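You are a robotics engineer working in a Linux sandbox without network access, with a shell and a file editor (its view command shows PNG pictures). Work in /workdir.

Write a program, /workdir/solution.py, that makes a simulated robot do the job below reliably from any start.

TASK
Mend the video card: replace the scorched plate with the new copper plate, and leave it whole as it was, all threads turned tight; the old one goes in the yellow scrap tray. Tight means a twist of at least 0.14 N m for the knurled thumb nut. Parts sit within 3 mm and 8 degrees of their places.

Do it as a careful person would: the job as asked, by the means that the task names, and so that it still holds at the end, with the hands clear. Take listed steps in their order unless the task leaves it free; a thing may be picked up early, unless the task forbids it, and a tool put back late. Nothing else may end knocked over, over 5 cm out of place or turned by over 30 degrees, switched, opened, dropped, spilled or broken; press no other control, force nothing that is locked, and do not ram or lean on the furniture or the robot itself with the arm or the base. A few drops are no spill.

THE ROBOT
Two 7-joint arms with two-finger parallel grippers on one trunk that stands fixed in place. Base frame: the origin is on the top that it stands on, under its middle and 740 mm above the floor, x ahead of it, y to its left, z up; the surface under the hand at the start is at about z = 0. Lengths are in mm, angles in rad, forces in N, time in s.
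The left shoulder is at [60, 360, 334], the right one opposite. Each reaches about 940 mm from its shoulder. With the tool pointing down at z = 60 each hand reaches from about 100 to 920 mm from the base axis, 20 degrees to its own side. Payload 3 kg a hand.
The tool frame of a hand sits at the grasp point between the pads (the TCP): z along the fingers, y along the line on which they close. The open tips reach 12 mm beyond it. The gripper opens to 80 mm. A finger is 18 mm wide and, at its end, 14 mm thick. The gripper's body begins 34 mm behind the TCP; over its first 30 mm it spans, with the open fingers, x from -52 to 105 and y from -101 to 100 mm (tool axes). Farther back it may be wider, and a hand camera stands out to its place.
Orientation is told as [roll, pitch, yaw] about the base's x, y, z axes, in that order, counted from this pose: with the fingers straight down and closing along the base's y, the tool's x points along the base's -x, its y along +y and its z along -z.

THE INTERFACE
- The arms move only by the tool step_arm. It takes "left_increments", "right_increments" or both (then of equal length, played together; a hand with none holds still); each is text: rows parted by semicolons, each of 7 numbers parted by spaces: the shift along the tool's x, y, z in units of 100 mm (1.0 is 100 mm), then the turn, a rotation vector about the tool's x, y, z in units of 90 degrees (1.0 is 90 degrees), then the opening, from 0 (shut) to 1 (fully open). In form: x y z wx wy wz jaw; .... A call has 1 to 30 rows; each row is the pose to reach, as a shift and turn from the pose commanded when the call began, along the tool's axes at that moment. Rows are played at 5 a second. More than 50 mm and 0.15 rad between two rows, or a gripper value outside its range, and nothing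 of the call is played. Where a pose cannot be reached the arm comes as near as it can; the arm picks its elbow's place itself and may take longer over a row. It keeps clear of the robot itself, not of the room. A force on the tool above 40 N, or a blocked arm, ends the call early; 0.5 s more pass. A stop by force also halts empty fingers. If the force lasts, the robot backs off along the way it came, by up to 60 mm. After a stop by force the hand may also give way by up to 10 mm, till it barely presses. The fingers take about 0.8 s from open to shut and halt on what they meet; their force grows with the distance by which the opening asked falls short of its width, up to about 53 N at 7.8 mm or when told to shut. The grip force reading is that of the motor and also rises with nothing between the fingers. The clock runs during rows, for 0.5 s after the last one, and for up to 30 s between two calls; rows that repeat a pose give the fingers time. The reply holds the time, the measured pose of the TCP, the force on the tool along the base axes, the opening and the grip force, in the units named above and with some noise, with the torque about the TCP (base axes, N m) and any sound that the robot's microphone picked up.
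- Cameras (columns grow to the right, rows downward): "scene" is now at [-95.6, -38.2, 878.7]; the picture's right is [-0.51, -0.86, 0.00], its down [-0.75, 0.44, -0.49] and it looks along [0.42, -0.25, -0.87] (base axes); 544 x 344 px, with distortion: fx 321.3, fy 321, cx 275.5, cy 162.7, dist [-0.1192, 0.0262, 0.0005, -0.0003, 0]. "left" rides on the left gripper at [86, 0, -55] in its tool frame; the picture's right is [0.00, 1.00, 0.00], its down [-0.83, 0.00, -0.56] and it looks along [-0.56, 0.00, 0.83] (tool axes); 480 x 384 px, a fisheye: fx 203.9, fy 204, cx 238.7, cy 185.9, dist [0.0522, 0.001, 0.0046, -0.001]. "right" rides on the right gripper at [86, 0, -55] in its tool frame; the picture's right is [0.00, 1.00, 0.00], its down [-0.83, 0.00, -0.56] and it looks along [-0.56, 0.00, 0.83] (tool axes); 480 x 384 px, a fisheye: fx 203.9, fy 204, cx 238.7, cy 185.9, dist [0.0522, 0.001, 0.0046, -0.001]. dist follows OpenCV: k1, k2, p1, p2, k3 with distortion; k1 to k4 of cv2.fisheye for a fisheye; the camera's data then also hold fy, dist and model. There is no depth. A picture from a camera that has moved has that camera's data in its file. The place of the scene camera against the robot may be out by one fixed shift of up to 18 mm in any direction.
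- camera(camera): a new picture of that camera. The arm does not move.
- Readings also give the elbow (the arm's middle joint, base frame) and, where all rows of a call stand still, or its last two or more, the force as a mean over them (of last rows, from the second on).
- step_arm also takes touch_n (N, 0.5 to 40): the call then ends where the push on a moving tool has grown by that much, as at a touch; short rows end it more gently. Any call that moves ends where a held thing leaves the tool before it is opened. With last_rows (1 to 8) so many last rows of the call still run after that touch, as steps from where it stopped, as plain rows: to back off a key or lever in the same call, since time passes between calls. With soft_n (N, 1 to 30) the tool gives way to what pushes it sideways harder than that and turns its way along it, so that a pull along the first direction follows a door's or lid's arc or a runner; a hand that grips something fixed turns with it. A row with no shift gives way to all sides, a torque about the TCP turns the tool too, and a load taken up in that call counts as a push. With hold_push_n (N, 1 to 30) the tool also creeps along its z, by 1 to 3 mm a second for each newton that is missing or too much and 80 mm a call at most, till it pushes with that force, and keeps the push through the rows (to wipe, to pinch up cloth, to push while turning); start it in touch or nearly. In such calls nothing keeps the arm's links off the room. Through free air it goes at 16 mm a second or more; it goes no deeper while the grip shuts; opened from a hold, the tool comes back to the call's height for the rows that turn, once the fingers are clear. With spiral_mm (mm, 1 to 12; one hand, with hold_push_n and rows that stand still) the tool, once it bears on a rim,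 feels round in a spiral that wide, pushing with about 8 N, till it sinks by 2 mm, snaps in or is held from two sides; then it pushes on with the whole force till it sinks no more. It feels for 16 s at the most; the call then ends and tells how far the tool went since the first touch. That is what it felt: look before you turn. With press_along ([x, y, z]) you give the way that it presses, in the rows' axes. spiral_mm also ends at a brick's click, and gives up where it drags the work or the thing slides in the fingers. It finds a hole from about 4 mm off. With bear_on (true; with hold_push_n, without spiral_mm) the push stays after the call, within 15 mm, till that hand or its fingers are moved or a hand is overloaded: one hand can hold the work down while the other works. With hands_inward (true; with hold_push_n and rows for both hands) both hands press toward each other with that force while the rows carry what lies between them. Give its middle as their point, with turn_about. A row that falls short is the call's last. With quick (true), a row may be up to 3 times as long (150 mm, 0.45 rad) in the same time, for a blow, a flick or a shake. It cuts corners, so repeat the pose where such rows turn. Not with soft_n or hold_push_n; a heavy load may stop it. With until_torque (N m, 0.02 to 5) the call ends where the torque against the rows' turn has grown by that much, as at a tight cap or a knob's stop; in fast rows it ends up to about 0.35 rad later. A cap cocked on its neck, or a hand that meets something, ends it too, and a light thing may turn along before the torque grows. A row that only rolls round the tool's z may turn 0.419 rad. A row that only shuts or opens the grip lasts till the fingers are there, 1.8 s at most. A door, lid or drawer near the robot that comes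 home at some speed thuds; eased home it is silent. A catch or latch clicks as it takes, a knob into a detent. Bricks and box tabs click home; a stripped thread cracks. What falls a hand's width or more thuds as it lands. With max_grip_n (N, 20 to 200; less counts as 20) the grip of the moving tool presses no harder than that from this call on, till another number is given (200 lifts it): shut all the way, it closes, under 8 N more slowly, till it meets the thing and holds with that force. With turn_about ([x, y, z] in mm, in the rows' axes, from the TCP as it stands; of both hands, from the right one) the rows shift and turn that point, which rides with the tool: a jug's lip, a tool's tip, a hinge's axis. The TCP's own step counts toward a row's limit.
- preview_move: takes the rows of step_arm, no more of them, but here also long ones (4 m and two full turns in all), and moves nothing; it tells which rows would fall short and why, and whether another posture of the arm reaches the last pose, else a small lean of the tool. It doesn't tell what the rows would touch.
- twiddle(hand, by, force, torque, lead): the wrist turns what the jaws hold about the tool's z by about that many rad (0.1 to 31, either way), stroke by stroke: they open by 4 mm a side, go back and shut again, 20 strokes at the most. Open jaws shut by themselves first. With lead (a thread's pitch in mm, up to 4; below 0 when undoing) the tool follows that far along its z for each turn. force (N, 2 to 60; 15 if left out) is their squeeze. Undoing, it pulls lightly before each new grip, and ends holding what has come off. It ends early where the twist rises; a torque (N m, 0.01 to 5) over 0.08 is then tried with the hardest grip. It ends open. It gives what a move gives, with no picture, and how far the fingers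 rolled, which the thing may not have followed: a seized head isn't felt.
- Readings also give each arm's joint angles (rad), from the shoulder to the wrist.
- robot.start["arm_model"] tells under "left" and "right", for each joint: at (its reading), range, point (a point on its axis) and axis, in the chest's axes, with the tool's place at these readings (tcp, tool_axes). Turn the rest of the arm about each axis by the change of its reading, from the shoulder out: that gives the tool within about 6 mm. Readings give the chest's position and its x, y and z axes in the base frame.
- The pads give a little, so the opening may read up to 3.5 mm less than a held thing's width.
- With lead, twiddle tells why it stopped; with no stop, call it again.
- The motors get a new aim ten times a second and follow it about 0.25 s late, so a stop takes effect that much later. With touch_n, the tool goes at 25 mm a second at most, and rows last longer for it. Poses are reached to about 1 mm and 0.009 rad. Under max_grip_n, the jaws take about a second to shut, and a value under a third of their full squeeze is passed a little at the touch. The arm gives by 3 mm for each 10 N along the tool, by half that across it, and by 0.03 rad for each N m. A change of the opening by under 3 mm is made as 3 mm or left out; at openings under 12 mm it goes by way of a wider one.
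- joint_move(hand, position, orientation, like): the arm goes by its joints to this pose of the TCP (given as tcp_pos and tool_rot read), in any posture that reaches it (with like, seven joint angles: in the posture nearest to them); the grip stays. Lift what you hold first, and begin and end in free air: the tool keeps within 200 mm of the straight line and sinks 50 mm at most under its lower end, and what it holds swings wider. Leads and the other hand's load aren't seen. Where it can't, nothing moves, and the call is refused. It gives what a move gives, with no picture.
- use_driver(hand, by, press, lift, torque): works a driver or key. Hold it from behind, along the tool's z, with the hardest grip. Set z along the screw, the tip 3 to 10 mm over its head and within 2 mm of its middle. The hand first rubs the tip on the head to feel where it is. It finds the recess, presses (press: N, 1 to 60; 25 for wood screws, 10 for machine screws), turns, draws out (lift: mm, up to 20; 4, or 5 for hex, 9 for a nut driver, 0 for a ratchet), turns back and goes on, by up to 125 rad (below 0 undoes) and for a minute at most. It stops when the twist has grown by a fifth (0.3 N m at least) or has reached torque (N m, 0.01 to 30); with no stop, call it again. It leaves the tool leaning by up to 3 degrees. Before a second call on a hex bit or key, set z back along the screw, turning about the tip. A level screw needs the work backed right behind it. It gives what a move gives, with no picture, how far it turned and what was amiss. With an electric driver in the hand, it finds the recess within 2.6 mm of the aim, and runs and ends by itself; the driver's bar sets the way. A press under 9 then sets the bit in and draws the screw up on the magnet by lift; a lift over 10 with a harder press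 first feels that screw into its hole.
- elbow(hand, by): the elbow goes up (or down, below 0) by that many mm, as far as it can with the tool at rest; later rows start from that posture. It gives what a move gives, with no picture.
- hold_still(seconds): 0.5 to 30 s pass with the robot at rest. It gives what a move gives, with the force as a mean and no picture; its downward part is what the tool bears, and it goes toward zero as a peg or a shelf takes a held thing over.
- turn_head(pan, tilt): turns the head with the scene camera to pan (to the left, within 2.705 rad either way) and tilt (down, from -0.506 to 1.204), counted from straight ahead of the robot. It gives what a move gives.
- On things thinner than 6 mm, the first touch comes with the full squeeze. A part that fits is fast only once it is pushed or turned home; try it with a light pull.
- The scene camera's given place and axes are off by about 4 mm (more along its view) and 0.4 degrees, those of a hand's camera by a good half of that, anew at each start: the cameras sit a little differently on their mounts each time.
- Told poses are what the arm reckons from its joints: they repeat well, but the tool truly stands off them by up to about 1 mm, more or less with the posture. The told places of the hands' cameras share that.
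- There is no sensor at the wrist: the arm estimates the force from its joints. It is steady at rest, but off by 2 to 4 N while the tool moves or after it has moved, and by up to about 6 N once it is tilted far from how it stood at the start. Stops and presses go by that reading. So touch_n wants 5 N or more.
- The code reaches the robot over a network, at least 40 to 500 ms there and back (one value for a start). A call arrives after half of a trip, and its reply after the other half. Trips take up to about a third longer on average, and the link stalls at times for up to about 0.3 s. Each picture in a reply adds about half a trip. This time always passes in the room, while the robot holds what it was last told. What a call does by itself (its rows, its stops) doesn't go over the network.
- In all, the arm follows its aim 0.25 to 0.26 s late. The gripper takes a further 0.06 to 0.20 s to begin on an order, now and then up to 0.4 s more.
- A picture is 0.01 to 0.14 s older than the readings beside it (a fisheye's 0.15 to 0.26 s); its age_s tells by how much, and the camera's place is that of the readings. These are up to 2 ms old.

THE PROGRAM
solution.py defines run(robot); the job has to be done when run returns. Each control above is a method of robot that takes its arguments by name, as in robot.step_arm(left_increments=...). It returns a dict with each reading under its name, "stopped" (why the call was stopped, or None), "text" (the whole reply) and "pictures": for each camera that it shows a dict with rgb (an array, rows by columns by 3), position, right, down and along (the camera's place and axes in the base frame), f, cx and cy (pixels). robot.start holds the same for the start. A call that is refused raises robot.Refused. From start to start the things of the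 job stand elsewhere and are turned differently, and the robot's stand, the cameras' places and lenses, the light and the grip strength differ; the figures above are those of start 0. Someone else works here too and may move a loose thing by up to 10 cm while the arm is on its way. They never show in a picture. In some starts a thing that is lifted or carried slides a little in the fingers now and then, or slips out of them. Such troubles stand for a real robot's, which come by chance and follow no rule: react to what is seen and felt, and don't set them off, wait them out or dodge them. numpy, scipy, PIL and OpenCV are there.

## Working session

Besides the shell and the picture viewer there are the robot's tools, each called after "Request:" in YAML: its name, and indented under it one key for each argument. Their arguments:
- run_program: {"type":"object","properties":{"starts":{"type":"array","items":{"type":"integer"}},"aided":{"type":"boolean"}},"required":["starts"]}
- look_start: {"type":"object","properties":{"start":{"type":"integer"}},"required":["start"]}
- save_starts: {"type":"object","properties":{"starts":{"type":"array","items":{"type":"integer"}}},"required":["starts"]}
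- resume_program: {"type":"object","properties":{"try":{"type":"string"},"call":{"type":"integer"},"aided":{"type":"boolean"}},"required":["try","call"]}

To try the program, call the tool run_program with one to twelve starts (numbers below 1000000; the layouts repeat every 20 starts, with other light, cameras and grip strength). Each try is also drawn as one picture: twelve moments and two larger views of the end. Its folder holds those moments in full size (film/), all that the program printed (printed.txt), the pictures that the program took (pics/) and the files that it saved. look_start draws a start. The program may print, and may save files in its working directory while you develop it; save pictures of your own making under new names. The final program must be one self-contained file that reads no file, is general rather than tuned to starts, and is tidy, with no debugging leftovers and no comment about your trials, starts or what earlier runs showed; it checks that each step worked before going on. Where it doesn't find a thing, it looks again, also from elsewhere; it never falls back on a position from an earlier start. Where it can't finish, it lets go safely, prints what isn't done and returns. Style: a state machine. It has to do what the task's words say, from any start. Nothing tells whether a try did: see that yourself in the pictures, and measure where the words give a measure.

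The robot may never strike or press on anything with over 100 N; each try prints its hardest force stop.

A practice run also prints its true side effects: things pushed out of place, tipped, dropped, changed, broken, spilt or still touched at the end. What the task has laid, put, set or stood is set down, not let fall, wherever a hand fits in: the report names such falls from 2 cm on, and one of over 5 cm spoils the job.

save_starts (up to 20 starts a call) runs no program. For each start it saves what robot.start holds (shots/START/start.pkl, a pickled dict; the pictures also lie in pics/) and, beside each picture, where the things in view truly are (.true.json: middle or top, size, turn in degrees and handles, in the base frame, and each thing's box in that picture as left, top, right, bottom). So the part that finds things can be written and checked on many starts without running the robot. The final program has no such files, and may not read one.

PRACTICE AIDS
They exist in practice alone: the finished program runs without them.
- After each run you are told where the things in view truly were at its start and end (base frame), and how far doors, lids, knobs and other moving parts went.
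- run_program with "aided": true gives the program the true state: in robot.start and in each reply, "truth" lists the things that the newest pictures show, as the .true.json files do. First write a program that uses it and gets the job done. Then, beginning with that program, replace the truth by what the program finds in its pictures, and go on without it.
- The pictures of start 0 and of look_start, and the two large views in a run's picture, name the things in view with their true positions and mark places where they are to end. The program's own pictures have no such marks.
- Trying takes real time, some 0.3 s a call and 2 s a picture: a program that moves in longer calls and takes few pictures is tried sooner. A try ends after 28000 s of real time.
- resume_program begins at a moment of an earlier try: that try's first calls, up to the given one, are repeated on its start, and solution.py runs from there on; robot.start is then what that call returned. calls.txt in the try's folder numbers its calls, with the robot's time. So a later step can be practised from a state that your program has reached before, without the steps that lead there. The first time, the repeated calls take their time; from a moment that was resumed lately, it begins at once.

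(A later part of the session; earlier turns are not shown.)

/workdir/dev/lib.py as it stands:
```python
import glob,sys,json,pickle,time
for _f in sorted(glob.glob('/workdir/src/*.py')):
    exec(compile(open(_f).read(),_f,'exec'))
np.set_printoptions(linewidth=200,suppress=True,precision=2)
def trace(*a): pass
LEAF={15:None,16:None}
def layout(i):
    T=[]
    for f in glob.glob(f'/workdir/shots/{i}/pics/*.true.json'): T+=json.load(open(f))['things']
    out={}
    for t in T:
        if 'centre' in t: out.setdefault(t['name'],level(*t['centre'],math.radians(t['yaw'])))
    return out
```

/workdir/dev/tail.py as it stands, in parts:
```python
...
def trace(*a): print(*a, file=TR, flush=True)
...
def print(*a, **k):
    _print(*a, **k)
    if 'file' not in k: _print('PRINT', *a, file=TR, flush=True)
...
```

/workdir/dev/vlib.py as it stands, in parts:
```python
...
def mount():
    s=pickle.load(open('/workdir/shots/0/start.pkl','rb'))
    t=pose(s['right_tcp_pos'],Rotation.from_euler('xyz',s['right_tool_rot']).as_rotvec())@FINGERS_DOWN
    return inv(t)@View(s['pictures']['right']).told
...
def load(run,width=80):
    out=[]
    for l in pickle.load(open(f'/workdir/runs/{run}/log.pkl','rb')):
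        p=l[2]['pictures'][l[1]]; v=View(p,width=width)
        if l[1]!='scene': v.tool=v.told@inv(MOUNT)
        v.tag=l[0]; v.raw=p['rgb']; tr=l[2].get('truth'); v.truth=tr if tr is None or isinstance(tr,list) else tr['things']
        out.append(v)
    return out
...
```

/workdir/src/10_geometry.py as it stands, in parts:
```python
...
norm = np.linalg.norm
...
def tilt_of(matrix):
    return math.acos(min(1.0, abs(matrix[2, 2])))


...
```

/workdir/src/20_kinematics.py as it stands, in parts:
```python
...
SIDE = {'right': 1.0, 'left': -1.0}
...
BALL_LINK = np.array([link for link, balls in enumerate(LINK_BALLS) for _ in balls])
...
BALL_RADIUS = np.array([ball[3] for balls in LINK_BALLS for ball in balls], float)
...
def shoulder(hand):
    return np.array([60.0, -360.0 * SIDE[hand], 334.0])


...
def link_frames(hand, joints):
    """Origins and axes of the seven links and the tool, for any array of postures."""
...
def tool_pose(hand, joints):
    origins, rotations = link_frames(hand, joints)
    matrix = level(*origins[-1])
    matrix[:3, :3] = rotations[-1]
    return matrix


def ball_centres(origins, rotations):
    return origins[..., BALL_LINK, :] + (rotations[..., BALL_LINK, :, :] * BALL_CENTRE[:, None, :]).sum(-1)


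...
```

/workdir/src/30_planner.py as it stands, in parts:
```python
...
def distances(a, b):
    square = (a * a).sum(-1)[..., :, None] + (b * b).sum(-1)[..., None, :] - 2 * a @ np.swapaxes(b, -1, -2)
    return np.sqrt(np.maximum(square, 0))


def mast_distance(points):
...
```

View /workdir/runs/016_start4/film.png

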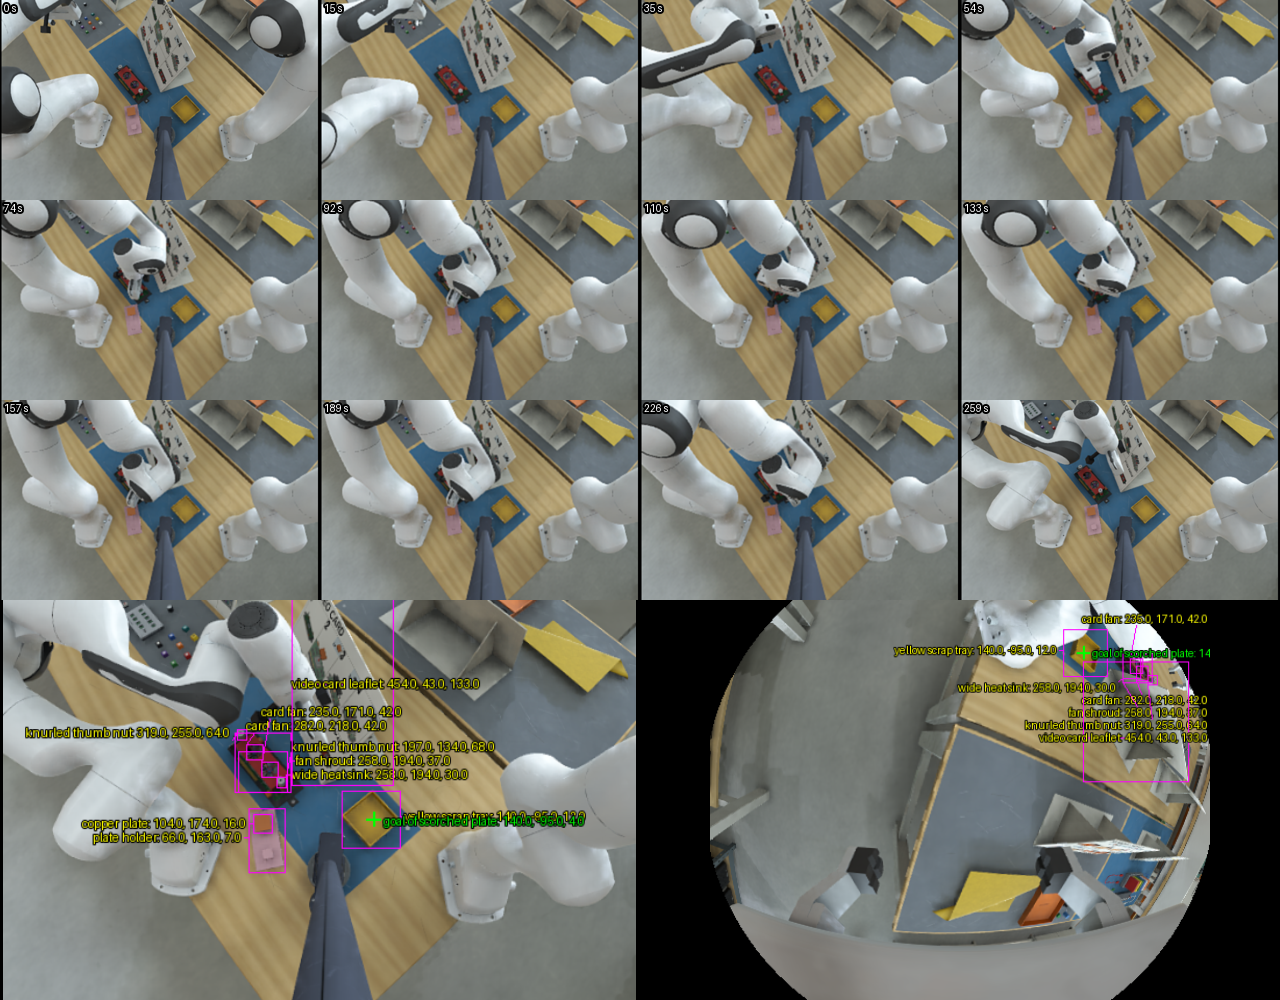

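```bash
cd /workdir && cat > dev/t13.py <<'E'
exec(open('/workdir/dev/vlib.py').read())
import re
A,R=[],[]
for f in glob.glob('runs/01[3-9]*/trace.txt')+glob.glob('runs/02*/trace.txt'):
    hand='right'
    for l in open(f):
        m=re.search(r" (\w) joint_move.*?\(?(\[[^]]*\])(, '|\s|$)",l)
        m=re.search(r" (\w) joint_move .* w [\d.]+ \(?(\[[^]]*\])",l)
        if m:
            hand='right' if m[1]=='r' else 'left'; A.append((hand,np.array(eval(m[2])),f))
        m=re.search(r"joint_move REFUSED \[([^]]*)\] \[([^]]*)\]",l)
        if m and m[1]: 
            q=np.array(m[1].split(),float); p=np.array(m[2].split(),float)
            hand=min(SIDE,key=lambda h:norm(tool_pose(h,q)[:3,3]-p))
            if tilt_of(tool_pose(hand,q))<0.8 and tool_pose(hand,q)[2,2]<0: R.append((hand,q,f))
print(len(A),len(R))
def feats(hand,q):
    o,r=link_frames(hand,q); b=ball_centres(o,r); s=shoulder(hand)
    out=[]
    for link in (4,5,7):
        k=BALL_LINK==link
        out.append((norm(b[k,:2]-s[:2],axis=-1)-BALL_RADIUS[k]).min())
    for near in (0,1,2):
        for link in (4,5,7):
            k=BALL_LINK==link; n=BALL_LINK==near
            out.append((distances(b[n],b[k])-BALL_RADIUS[n,None]-BALL_RADIUS[k]).min())
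    out+= [norm(o[4]-s), o[4][2], o[3][2]-o[4][2], (mast_distance(b)-BALL_RADIUS).min(), q[3]]
    return out
FA=np.array([feats(h,q) for h,q,_ in A]); FR=np.array([feats(h,q) for h,q,_ in R])
names='ax4 ax5 ax7 0-4 0-5 0-7 1-4 1-5 1-7 2-4 2-5 2-7 sw wz e-w mast q4'.split()
np.set_printoptions(precision=0)
for i,n in enumerate(names): print(n,'acc',np.percentile(FA[:,i],[0,1,5,20,50]),'ref',np.percentile(FR[:,i],[0,20,50,80,100]))
if __name__=='__main__':
  for (h,q,f),x in list(zip(R,FR))[::3]: print(h[0],f[5:16],q.round(2).tolist(),x)
E
python3 dev/t13.py
```

```text
1409 50
ax4 acc [-46. -34. -18.  55. 144.] ref [163. 180. 184. 188. 190.]
ax5 acc [-42.  18.  69. 119. 228.] ref [187. 200. 217. 223. 227.]
ax7 acc [-20.  59. 107. 166. 296.] ref [179. 204. 218. 234. 268.]
0-4 acc [ 31.  55. 107. 157. 199.] ref [ 92.  99. 106. 108. 110.]
0-5 acc [ 23.  79. 120. 158. 241.] ref [59. 71. 83. 86. 90.]
0-7 acc [ 43.  67.  88. 141. 305.] ref [ 89. 101. 119. 144. 159.]
1-4 acc [ 16.  40.  77.  92. 136.] ref [79. 85. 92. 93. 94.]
1-5 acc [ 20.  42.  73. 142. 250.] ref [160. 173. 189. 192. 195.]
1-7 acc [ 18.  25.  61. 131. 324.] ref [166. 185. 210. 232. 254.]
2-4 acc [72. 72. 72. 72. 72.] ref [72. 72. 72. 72. 72.]
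2-5 acc [176. 184. 217. 250. 275.] ref [244. 250. 256. 257. 259.]
2-7 acc [184. 229. 247. 299. 369.] ref [296. 316. 335. 360. 364.]
sw acc [225. 237. 248. 279. 378.] ref [241. 254. 270. 273. 277.]
wz acc [276. 315. 324. 393. 532.] ref [316. 322. 377. 377. 384.]
e-w acc [-392. -333. -218.  -75.   44.] ref [ 44.  87. 137. 239. 266.]
mast acc [ 13.  28.  50.  97. 205.] ref [ 69.  88. 119. 133. 226.]
q4 acc [1. 1. 2. 2. 3.] ref [3. 3. 3. 3. 3.]
l 016_start4/ [-0.94, 0.75, 1.74, 2.9, -1.02, 1.04, 0.47] [163. 207. 179. 100.  72. 106.  86. 177. 185.  72. 251. 327. 257. 336. 239.  88.   3.]
l 016_start4/ [-0.98, 1.19, 1.82, 2.91, -1.24, 1.26, 0.91] [184. 200. 192.  99.  71. 101.  85. 173. 178.  72. 250. 323. 254. 377.  93. 117.   3.]
l 016_start4/ [-0.98, 1.19, 1.82, 2.91, -1.24, 1.26, 1.91] [184. 200. 208.  99.  71.  97.  85. 173. 189.  72. 250. 308. 254. 377.  93. 120.   3.]
l 016_start4/ [-1.18, 1.35, 1.8, 2.94, -1.31, 1.4, 0.75] [190. 190. 181.  93.  61.  89.  80. 163. 169.  72. 246. 301. 244. 378.  44. 151.   3.]
l 016_start4/ [-0.97, 1.23, 1.81, 2.91, -1.26, 1.29, 0.71] [187. 200. 192.  99.  71.  97.  85. 173. 180.  72. 250. 313. 254. 377.  81. 115.   3.]
l 016_start4/ [-1.0, 1.22, 1.78, 2.91, -1.24, 1.19, 0.41] [189. 201. 205.  98.  70. 108.  85. 173. 194.  72. 250. 319. 254. 370.  89. 121.   3.]
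l 016_start4/ [-1.21, 1.24, 1.83, 2.95, -1.25, 1.29, -0.49] [180. 187. 187.  92.  59.  91.  79. 160. 166.  72. 244. 317. 241. 377.  80. 195.   3.]
l 016_start5/ [-0.82, 0.66, 1.66, 2.88, -1.17, 0.72, 0.35] [167. 213. 220. 102.  77. 146.  89. 183. 231.  72. 254. 360. 264. 322. 266.  69.   3.]
l 016_start5/ [-0.82, 0.72, 1.66, 2.85, -1.15, 0.8, -0.54] [176. 223. 226. 108.  86. 139.  93. 192. 222.  72. 257. 361. 273. 329. 248. 120.   3.]
l 016_start5/ [-0.84, 0.69, 1.64, 2.84, -1.13, 0.82, -1.37] [177. 226. 236. 109.  89. 143.  94. 195. 235.  72. 259. 352. 277. 326. 255. 128.   3.]
l 016_start5/ [-0.91, 1.03, 1.83, 2.86, -1.17, 1.12, 1.35] [180. 217. 229. 108.  87. 138.  92. 189. 211.  72. 256. 338. 270. 378. 137. 125.   3.]
l 016_start5/ [-0.91, 1.03, 1.83, 2.86, -1.17, 1.12, 0.35] [180. 217. 223. 108.  87. 119.  92. 189. 210.  72. 256. 329. 270. 378. 137. 111.   3.]
l 016_start5/ [-0.8, 0.8, 1.62, 2.86, -1.27, 0.85, -2.73] [183. 220. 268. 106.  83. 159.  92. 189. 254.  72. 256. 364. 270. 323. 234.  71.   3.]
l 016_start5/ [-0.77, 0.81, 1.58, 2.85, -1.16, 0.86, -0.86] [188. 223. 214. 107.  86. 132.  93. 192. 217.  72. 257. 349. 273. 316. 236. 115.   3.]
l 016_start5/ [-0.79, 0.76, 1.6, 2.84, -1.18, 0.8, -0.77] [185. 226. 225. 109.  89. 138.  94. 195. 224.  72. 259. 356. 277. 321. 244. 124.   3.]
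l 016_start5/ [-0.88, 1.1, 1.81, 2.86, -1.21, 1.19, -0.09] [187. 217. 234. 108.  86. 132.  92. 189. 210.  72. 256. 335. 270. 377. 118. 130.   3.]
l 016_start5/ [-0.88, 1.1, 1.81, 2.86, -1.21, 1.19, 1.91] [187. 217. 226. 108.  86. 111.  92. 189. 206.  72. 256. 319. 270. 377. 118. 104.   3.]
```

```bash
cd /workdir && cat > dev/t14.py <<'E'
src=open('/workdir/dev/t13.py').read().split("if __name__")[0]
exec(src.replace("for i,n in enumerate(names): print","for i,n in enumerate([]): print"))
def pts(h,q):
    o,r=link_frames(h,q); p=o[[3,4,6,7]].copy(); p[:,1]*=SIDE[h]; return p
print('refused')
for h,q,f in R[::4]: print(h[0],q.round(2).tolist(),*pts(h,q))
print('near accepted')
Q=np.array([pts(h,q)[:2].ravel() for h,q,f in R])
for h,q,f in A:
    d=np.abs(Q-pts(h,q)[:2].ravel()).max(-1).min()
    if d<60: print(h[0],f[5:16],round(d),q.round(2).tolist(),*pts(h,q))
E
python3 dev/t14.py | head -60; grep -h -B3 REFUSED runs/013_start19/trace.txt | cut -c1-200 | head -24
```

```text
1409 50
refused
l [-0.94, 0.75, 1.74, 2.9, -1.02, 1.04, 0.47] [ 247. -478.  575.] [ 229. -166.  336.] [210. -83. 316.] [ 198. -133.  116.]
l [-0.98, 1.19, 1.82, 2.91, -1.24, 1.26, -0.09] [ 286. -553.  470.] [ 229. -176.  377.] [199. -93. 377.] [199. -94. 170.]
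l [-1.18, 1.35, 1.8, 2.94, -1.31, 1.4, 0.75] [ 250. -611.  421.] [ 256. -220.  378.] [ 239. -134.  378.] [ 240. -134.  171.]
l [-0.97, 1.23, 1.81, 2.91, -1.26, 1.29, 0.71] [ 291. -555.  458.] [ 229. -176.  377.] [198. -93. 377.] [197. -93. 170.]
l [-1.21, 1.24, 1.83, 2.95, -1.25, 1.29, 1.51] [ 238. -605.  457.] [ 252. -221.  377.] [ 237. -134.  377.] [ 236. -133.  170.]
l [-0.82, 0.66, 1.66, 2.88, -1.17, 0.72, 0.35] [ 248. -441.  588.] [ 224. -154.  322.] [194. -71. 322.] [193. -70. 115.]
l [-0.82, 0.72, 1.66, 2.85, -1.15, 0.8, -0.54] [ 258. -452.  576.] [ 233. -148.  329.] [206. -65. 328.] [202. -68. 121.]
l [-0.79, 0.83, 1.61, 2.86, -1.28, 0.87, -2.73] [ 281. -466.  550.] [ 230. -150.  322.] [195. -70. 322.] [194. -69. 115.]
l [-0.91, 1.03, 1.83, 2.86, -1.17, 1.12, 0.35] [ 283. -516.  515.] [ 227. -152.  378.] [196. -70. 378.] [197. -69. 171.]
l [-0.8, 0.8, 1.62, 2.86, -1.27, 0.85, -2.73] [ 275. -463.  557.] [ 231. -151.  323.] [197. -70. 323.] [198. -69. 116.]
l [-0.79, 0.76, 1.6, 2.84, -1.18, 0.8, -0.77] [ 271. -455.  565.] [ 239. -149.  321.] [211. -66. 322.] [201. -66. 115.]
l [-0.88, 1.1, 1.81, 2.86, -1.21, 1.19, -0.09] [ 296. -519.  495.] [ 226. -151.  377.] [192. -70. 377.] [193. -71. 170.]
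l [-0.88, 1.1, 1.81, 2.86, -1.21, 1.19, 1.91] [ 296. -519.  495.] [ 226. -151.  377.] [192. -70. 377.] [193. -71. 170.]
near accepted
l 016_start4/ 29 [-0.89, 0.58, 1.85, 2.87, -0.51, 0.86, 0.69] [ 219. -430.  611.] [ 208. -139.  347.] [210. -53. 328.] [150. -93. 134.]
l 016_start4/ 25 [-0.91, 0.67, 1.85, 2.88, -0.59, 0.92, 0.58] [ 233. -453.  595.] [ 213. -144.  353.] [209. -57. 338.] [149. -93. 143.]
l 016_start4/ 27 [-0.95, 0.92, 1.84, 2.9, -0.91, 1.08, 0.74] [ 264. -508.  542.] [ 219. -159.  366.] [199. -74. 359.] [ 164. -100.  157.]
l 016_start4/ 12 [-0.96, 1.02, 1.84, 2.9, -0.99, 1.13, 0.65] [ 272. -526.  519.] [ 224. -164.  373.] [201. -79. 369.] [170. -96. 165.]
l 016_start4/ 16 [-1.01, 1.06, 1.85, 2.87, -1.05, 1.1, 0.64] [ 268. -543.  507.] [ 244. -171.  382.] [225. -85. 387.] [202. -79. 182.]
l 016_start4/ 19 [-1.04, 1.13, 1.86, 2.87, -1.11, 1.13, 0.52] [ 268. -558.  490.] [ 249. -179.  388.] [229. -94. 396.] [212. -78. 191.]
l 016_start4/ 30 [-1.09, 1.19, 1.86, 2.84, -1.19, 1.1, 0.52] [ 262. -576.  472.] [ 269. -190.  398.] [ 253. -106.  414.] [247. -67. 211.]
l 016_start4/ 36 [-1.15, 1.22, 1.87, 2.81, -1.25, 1.05, 0.51] [ 250. -590.  466.] [ 288. -204.  407.] [ 276. -120.  431.] [284. -62. 232.]
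r 016_start15 55 [-0.88, 0.55, 2.01, 2.8, -1.19, 0.76, -1.6] [ 203. -416.  622.] [ 189. -107.  381.] [145. -31. 376.] [201. -12. 177.]
r 016_start15 48 [-0.92, 0.92, 2.02, 2.79, -1.23, 0.83, -2.76] [ 259. -497.  553.] [ 215. -128.  426.] [174. -53. 447.] [200.  16. 254.]
r 016_start15 55 [-0.85, 0.79, 1.93, 2.81, -0.94, 0.82, -1.61] [ 253. -463.  577.] [ 204. -121.  391.] [177. -38. 402.] [165. -14. 197.]
r 016_start15 39 [-0.9, 0.88, 1.87, 2.73, -1.02, 1.03, -1.37] [ 264. -491.  553.] [ 256. -128.  403.] [237. -42. 405.] [237. -36. 199.]
l 016_start5/ 56 [2.2, -0.44, -1.31, 2.91, -0.91, 0.55, 0.4] [ 192. -406.  629.] [ 212. -155.  327.] [196. -68. 327.] [196. -69. 120.]
l 016_start5/ 55 [2.2, -0.44, -1.31, 2.91, -0.92, 0.55, 1.76] [ 193. -406.  629.] [ 212. -156.  327.] [195. -69. 327.] [195. -69. 120.]
l 016_start5/ 40 [-0.81, 0.47, 1.67, 2.8, -0.77, 0.74, 0.18] [ 213. -401.  620.] [ 245. -137.  331.] [244. -50. 318.] [226. -79. 114.]
l 016_start5/ 23 [-0.83, 0.56, 1.68, 2.8, -0.84, 0.78, 0.08] [ 228. -422.  607.] [ 247. -140.  334.] [241. -52. 324.] [222. -78. 119.]
l 016_start5/ 6 [-0.81, 0.69, 1.65, 2.83, -1.06, 0.83, -1.32] [ 255. -447.  581.] [ 239. -146.  329.] [218. -61. 323.] [208. -76. 117.]
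l 016_start5/ 11 [-0.83, 0.78, 1.65, 2.83, -1.13, 0.87, -1.43] [ 267. -466.  563.] [ 242. -149.  332.] [218. -65. 330.] [209. -73. 123.]
l 016_start5/ 59 [-0.82, 0.99, 1.69, 2.64, -1.14, 1.05, 1.38] [ 296. -493.  516.] [ 302. -126.  377.] [286. -39. 382.] [278. -28. 176.]
l 016_start5/ 49 [-0.69, 0.68, 1.61, 2.63, -0.74, 0.9, 1.16] [ 265. -422.  581.] [280. -99. 358.] [279. -11. 351.] [239. -27. 149.]
l 016_start5/ 54 [-0.59, 0.61, 1.42, 2.68, -0.72, 0.61, -2.92] [ 264. -397.  586.] [ 277. -114.  315.] [285. -27. 319.] [238. -13. 118.]
l 016_start5/ 22 [-0.69, 0.71, 1.52, 2.77, -1.0, 0.74, -2.82] [ 274. -429.  571.] [ 252. -132.  316.] [237. -45. 317.] [206. -46. 113.]
l 016_start5/ 18 [-0.71, 0.8, 1.52, 2.77, -1.08, 0.79, -2.92] [ 289. -447.  550.] [ 255. -134.  316.] [235. -48. 320.] [203. -45. 116.]
l 016_start5/ 23 [-0.77, 0.8, 1.52, 2.78, -1.09, 0.83, -3.09] [ 283. -461.  550.] [ 265. -148.  313.] [250. -61. 314.] [219. -64. 110.]
l 016_start5/ 13 [-0.78, 0.78, 1.56, 2.81, -1.13, 0.81, -1.93] [ 276. -457.  559.] [ 252. -148.  318.] [231. -63. 319.] [211. -65. 113.]
l 016_start5/ 59 [-0.82, 1.06, 1.69, 2.65, -1.2, 1.12, 0.28] [ 305. -501.  497.] [ 301. -128.  376.] [283. -42. 381.] [277. -31. 175.]
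l 016_start5/ 35 [-0.86, 1.04, 1.75, 2.76, -1.18, 1.12, 1.08] [ 294. -509.  507.] [ 263. -140.  377.] [238. -55. 379.] [234. -50. 172.]
l 016_start5/ 47 [-0.92, 1.06, 1.76, 2.73, -1.24, 1.06, 1.07] [ 287. -525.  501.] [ 284. -150.  384.] [263. -66. 395.] [267. -38. 190.]
l 013_start5/ 29 [2.21, -0.72, -1.37, 2.79, -0.68, 1.18, -2.3] [ 241. -470.  582.] [ 258. -146.  361.] [256. -63. 331.] [ 200. -133.  144.]
l 013_start5/ 32 [2.21, -0.93, -1.2, 2.81, -0.78, 0.9, -2.54] [ 262. -503.  547.] [ 227. -138.  406.] [215. -53. 421.] [169. -26. 220.]
l 013_start5/ 37 [2.15, -0.91, -1.18, 2.87, -1.02, 1.04, -2.56] [ 250. -512.  552.] [ 219. -153.  394.] [194. -69. 394.] [194. -69. 187.]
l 013_start5/ 40 [2.29, -0.78, -1.25, 2.9, -1.07, 0.79, -1.09] [ 254. -464.  576.] [ 189. -139.  364.] [153. -60. 372.] [147. -40. 166.]
l 013_start5/ 48 [2.26, -0.81, -1.18, 2.88, -0.98, 0.94, -0.77] [ 251. -471.  574.] [ 186. -134.  384.] [152. -52. 384.] [152. -52. 177.]
l 013_start5/ 55 [2.29, -1.03, -1.1, 2.82, -0.85, 0.91, -1.0] [ 281. -501.  530.] [ 192. -130.  433.] [164. -51. 457.] [124.  -5. 259.]
   #40 t66 r rows3  [148.9, -30.0, 116.9] [0.002, 0.0, 3.14] F [1.2, -1.4, 1.5] Mz 0.02 w 80.1  
   #41 picture 6 
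  plans 5 0.1s [ 1.25 -0.2   0.01  2.72  0.    0.62 -0.61] slack 6.2
   #42 joint_move REFUSED it found no way there; nothing moved
   #43 t69 r joint_move  [180.9, -77.1, 116.0] [0.192, 0.03, 2.271] F [-2.1, 0.3, 0.6] Mz 0.07 w 80.1 [1.183, -0.145, -0.033, 2.892, 0.096, 0.581, -1.201] 
   #44 joint_move REFUSED it found no way there; nothing moved
   #45 t70 r joint_move  [140.9, -79.2, 133.5] [0.203, 0.213, 2.442] F [-0.4, -1.8, -0.9] Mz 0.02 w 80.1 [1.223, -0.209, 0.113, 2.875, -0.106, 0.754, -1.002] 
   #46 joint_move REFUSED it found no way there; nothing moved
   #47 t72 r joint_move  [175.6, -104.1, 143.1] [0.218, 0.428, 2.557] F [-3.2, 0.0, 1.1] Mz 0.17 w 80.1 [0.614, -0.295, 0.75, 2.871, -0.162, 0.852, -1.072] 
   #48 t74 r joint_move  [207.5, -161.3, 125.5] [0.48, 0.677, 2.763] F [-3.1, 1.0, 1.6] Mz 0.18 w 80.1 [-0.009, -0.353, 1.395, 2.864, -0.248, 0.958, -1.119] 
   #49 joint_move REFUSED it found no way there; nothing moved
   #50 t76 r joint_move  [166.5, -120.2, 124.3] [0.384, 0.318, 2.325] F [0.2, -2.7, -0.9] Mz 0.01 w 80.1 [0.166, -0.283, 1.122, 2.826, 0.195, 0.946, -1.21] 
   #51 joint_move REFUSED it found no way there; nothing moved
   #52 t78 r joint_move  [192.4, -45.1, 141.9] [0.138, 0.251, 1.986] F [-1.3, -1.6, 1.2] Mz 0.06 w 80.1 [0.08, -0.243, 1.176, 2.717, 0.206, 0.812, -0.92] 
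   #53 joint_move REFUSED it found no way there; nothing moved
   #54 t80 r joint_move  [123.7, -20.8, 127.3] [0.282, -0.005, 1.504] F [1.3, 0.2, 2.4] Mz 0.08 w 80.1 [0.67, -0.148, 0.696, 2.824, 0.716, 0.592, -0.778] 
   #55 joint_move REFUSED it found no way there; nothing moved
   #56 t81 r joint_move  [126.9, -33.5, 138.9] [0.281, -0.03, 1.672] F [-0.7, 0.2, -1.6] Mz -0.07 w 80.1 [0.988, -0.194, 0.339, 2.855, 0.597, 0.63, -0.873] 
   #57 joint_move REFUSED it found no way there; nothing moved
   #58 joint_move REFUSED it found no way there; nothing moved
   #59 joint_move REFUSED it found no way there; nothing moved
   #60 t84 r joint_move  [123.4, -71.7, 146.5] [0.255, 0.321, 1.508] F [0.0, 0.3, 1.0] Mz -0.04 w 80.1 [1.115, -0.19, 0.166, 2.798, 0.26, 0.918, -0.393] 
   #61 joint_move REFUSED it found no way there; nothing moved
   #62 joint_move REFUSED it found no way there; nothing moved
```

```bash
cd /workdir && cat > dev/t14.py <<'E'
src=open('/workdir/dev/t13.py').read().split("if __name__")[0]
exec(src.replace("for i,n in enumerate(names): print","for i,n in enumerate([]): print"))
L=[q for h,q,f in A if h=='left']; Rr=[q for h,q,f in A if h=='right']
FL=np.array([feats('right',q) for q in L]); FRr=np.array([feats('right',q) for q in Rr]); FM=np.array([feats('right',q) for h,q,_ in R])
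FL0=np.array([feats('left',q) for q in L])
for i,n in enumerate(names[:12]): print(n,'right acc',np.percentile(FRr[:,i],[0,1,5]),'left acc',np.percentile(FL0[:,i],[0,1,5]),'left acc mirrored',np.percentile(FL[:,i],[0,1,5]),'ref mirrored',np.percentile(FM[:,i],[0,50,100]))
s=pickle.load(open('shots/0/start.pkl','rb'))
print(s['arm_model'])
E
python3 dev/t14.py | head -60
```

```text
1409 50
ax4 right acc [-46. -34. -11.] left acc [-45. -36. -24.] left acc mirrored [-45. -36. -20.] ref mirrored [ 93. 119. 136.]
ax5 right acc [-42.  16.  63.] left acc [ 41. 108. 116.] left acc mirrored [ 41. 108. 116.] ref mirrored [176. 206. 216.]
ax7 right acc [-20.  48. 102.] left acc [117. 142. 153.] left acc mirrored [117. 142. 153.] ref mirrored [179. 218. 268.]
0-4 right acc [ 31.  83. 131.] left acc [31. 35. 68.] left acc mirrored [16. 26. 82.] ref mirrored [ 75. 103. 116.]
0-5 right acc [ 23. 106. 141.] left acc [66. 75. 83.] left acc mirrored [ 64.  65. 101.] ref mirrored [148. 165. 177.]
0-7 right acc [43. 66. 86.] left acc [83. 89. 95.] left acc mirrored [ 89.  93. 107.] ref mirrored [122. 161. 210.]
1-4 right acc [16. 38. 76.] left acc [73. 74. 85.] left acc mirrored [17. 21. 41.] ref mirrored [-18.   1.  15.]
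1-5 right acc [20. 39. 66.] left acc [ 70.  72. 107.] left acc mirrored [66. 68. 82.] ref mirrored [49. 72. 79.]
1-7 right acc [18. 24. 57.] left acc [ 89. 100. 110.] left acc mirrored [83. 89. 95.] ref mirrored [ 89. 119. 159.]
2-4 right acc [72. 72. 72.] left acc [72. 72. 72.] left acc mirrored [72. 72. 72.] ref mirrored [72. 72. 72.]
2-5 right acc [176. 182. 217.] left acc [192. 196. 209.] left acc mirrored [192. 196. 209.] ref mirrored [239. 251. 254.]
2-7 right acc [184. 226. 243.] left acc [260. 268. 277.] left acc mirrored [262. 273. 277.] ref mirrored [296. 335. 364.]
{'left': {'at': [0.66567, 0.2042, 0.05707, 1.91306, -0.01326, 1.02521, 0.72885], 'range': [[-2.86234, 2.86234], [-1.72788, 1.72788], [-2.86234, 2.86234], [0.10472, 3.03687], [-2.86234, 2.86234], [-0.57596, 3.12414], [-3.64774, 2.07694]], 'point': [[60.0, 360.0, 0.0], [60.0, 360.0, 0.0], [110.4, 320.4, 309.5], [170.9, 266.9, 292.8], [448.5, 20.7, 163.8], [448.5, 20.7, 163.8], [514.1, -37.8, 56.8]], 'axis': [[0.0, 0.0, -1.0], [0.6176, 0.7865, 0.0], [-0.1595, 0.1252, -0.9792], [0.6605, 0.7507, -0.0116], [-0.6376, 0.569, 0.5194], [0.6657, 0.7462, -0.0002], [0.0006, -0.0002, 1.0]], 'slides': [False, False, False, False, False, False, False], 'tcp': [514.0, -37.8, -43.2], 'tool_axes': [[-1.0, -0.0005, 0.0006], [-0.0005, 1.0, 0.0002], [-0.0006, 0.0002, -1.0]]}, 'right': {'at': [-0.4749, -0.51941, 0.00349, 2.53876, 0.00175, 1.12312, -0.47298], 'range': [[-2.86234, 2.86234], [-1.72788, 1.72788], [-2.86234, 2.86234], [0.10472, 3.03687], [-2.86234, 2.86234], [-0.57596, 3.12414], [-3.64774, 2.07694]], 'point': [[60.0, -360.0, 0.0], [60.0, -360.0, 0.0], [-79.5, -288.3, 274.4], [-15.7, -320.8, 315.3], [324.3, -494.4, 223.1], [324.3, -494.4, 223.1], [402.6, -534.5, 116.1]], 'axis': [[0.0, 0.0, 1.0], [0.4572, 0.8894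, 0.0], [-0.4415, 0.227, 0.8681], [0.4545, 0.8908, -0.0017], [0.8023, -0.4102, -0.4336], [0.4552, 0.8904, -0.0002], [-0.0008, 0.0002, -1.0]], 'slides': [False, False, False, False, False, False, False], 'tcp': [402.5, -534.4, 16.1], 'tool_axes': [[-1.0, -0.0004, 0.0008], [-0.0004, 1.0, 0.0002], [-0.0008, 0.0002, -1.0]]}}
```

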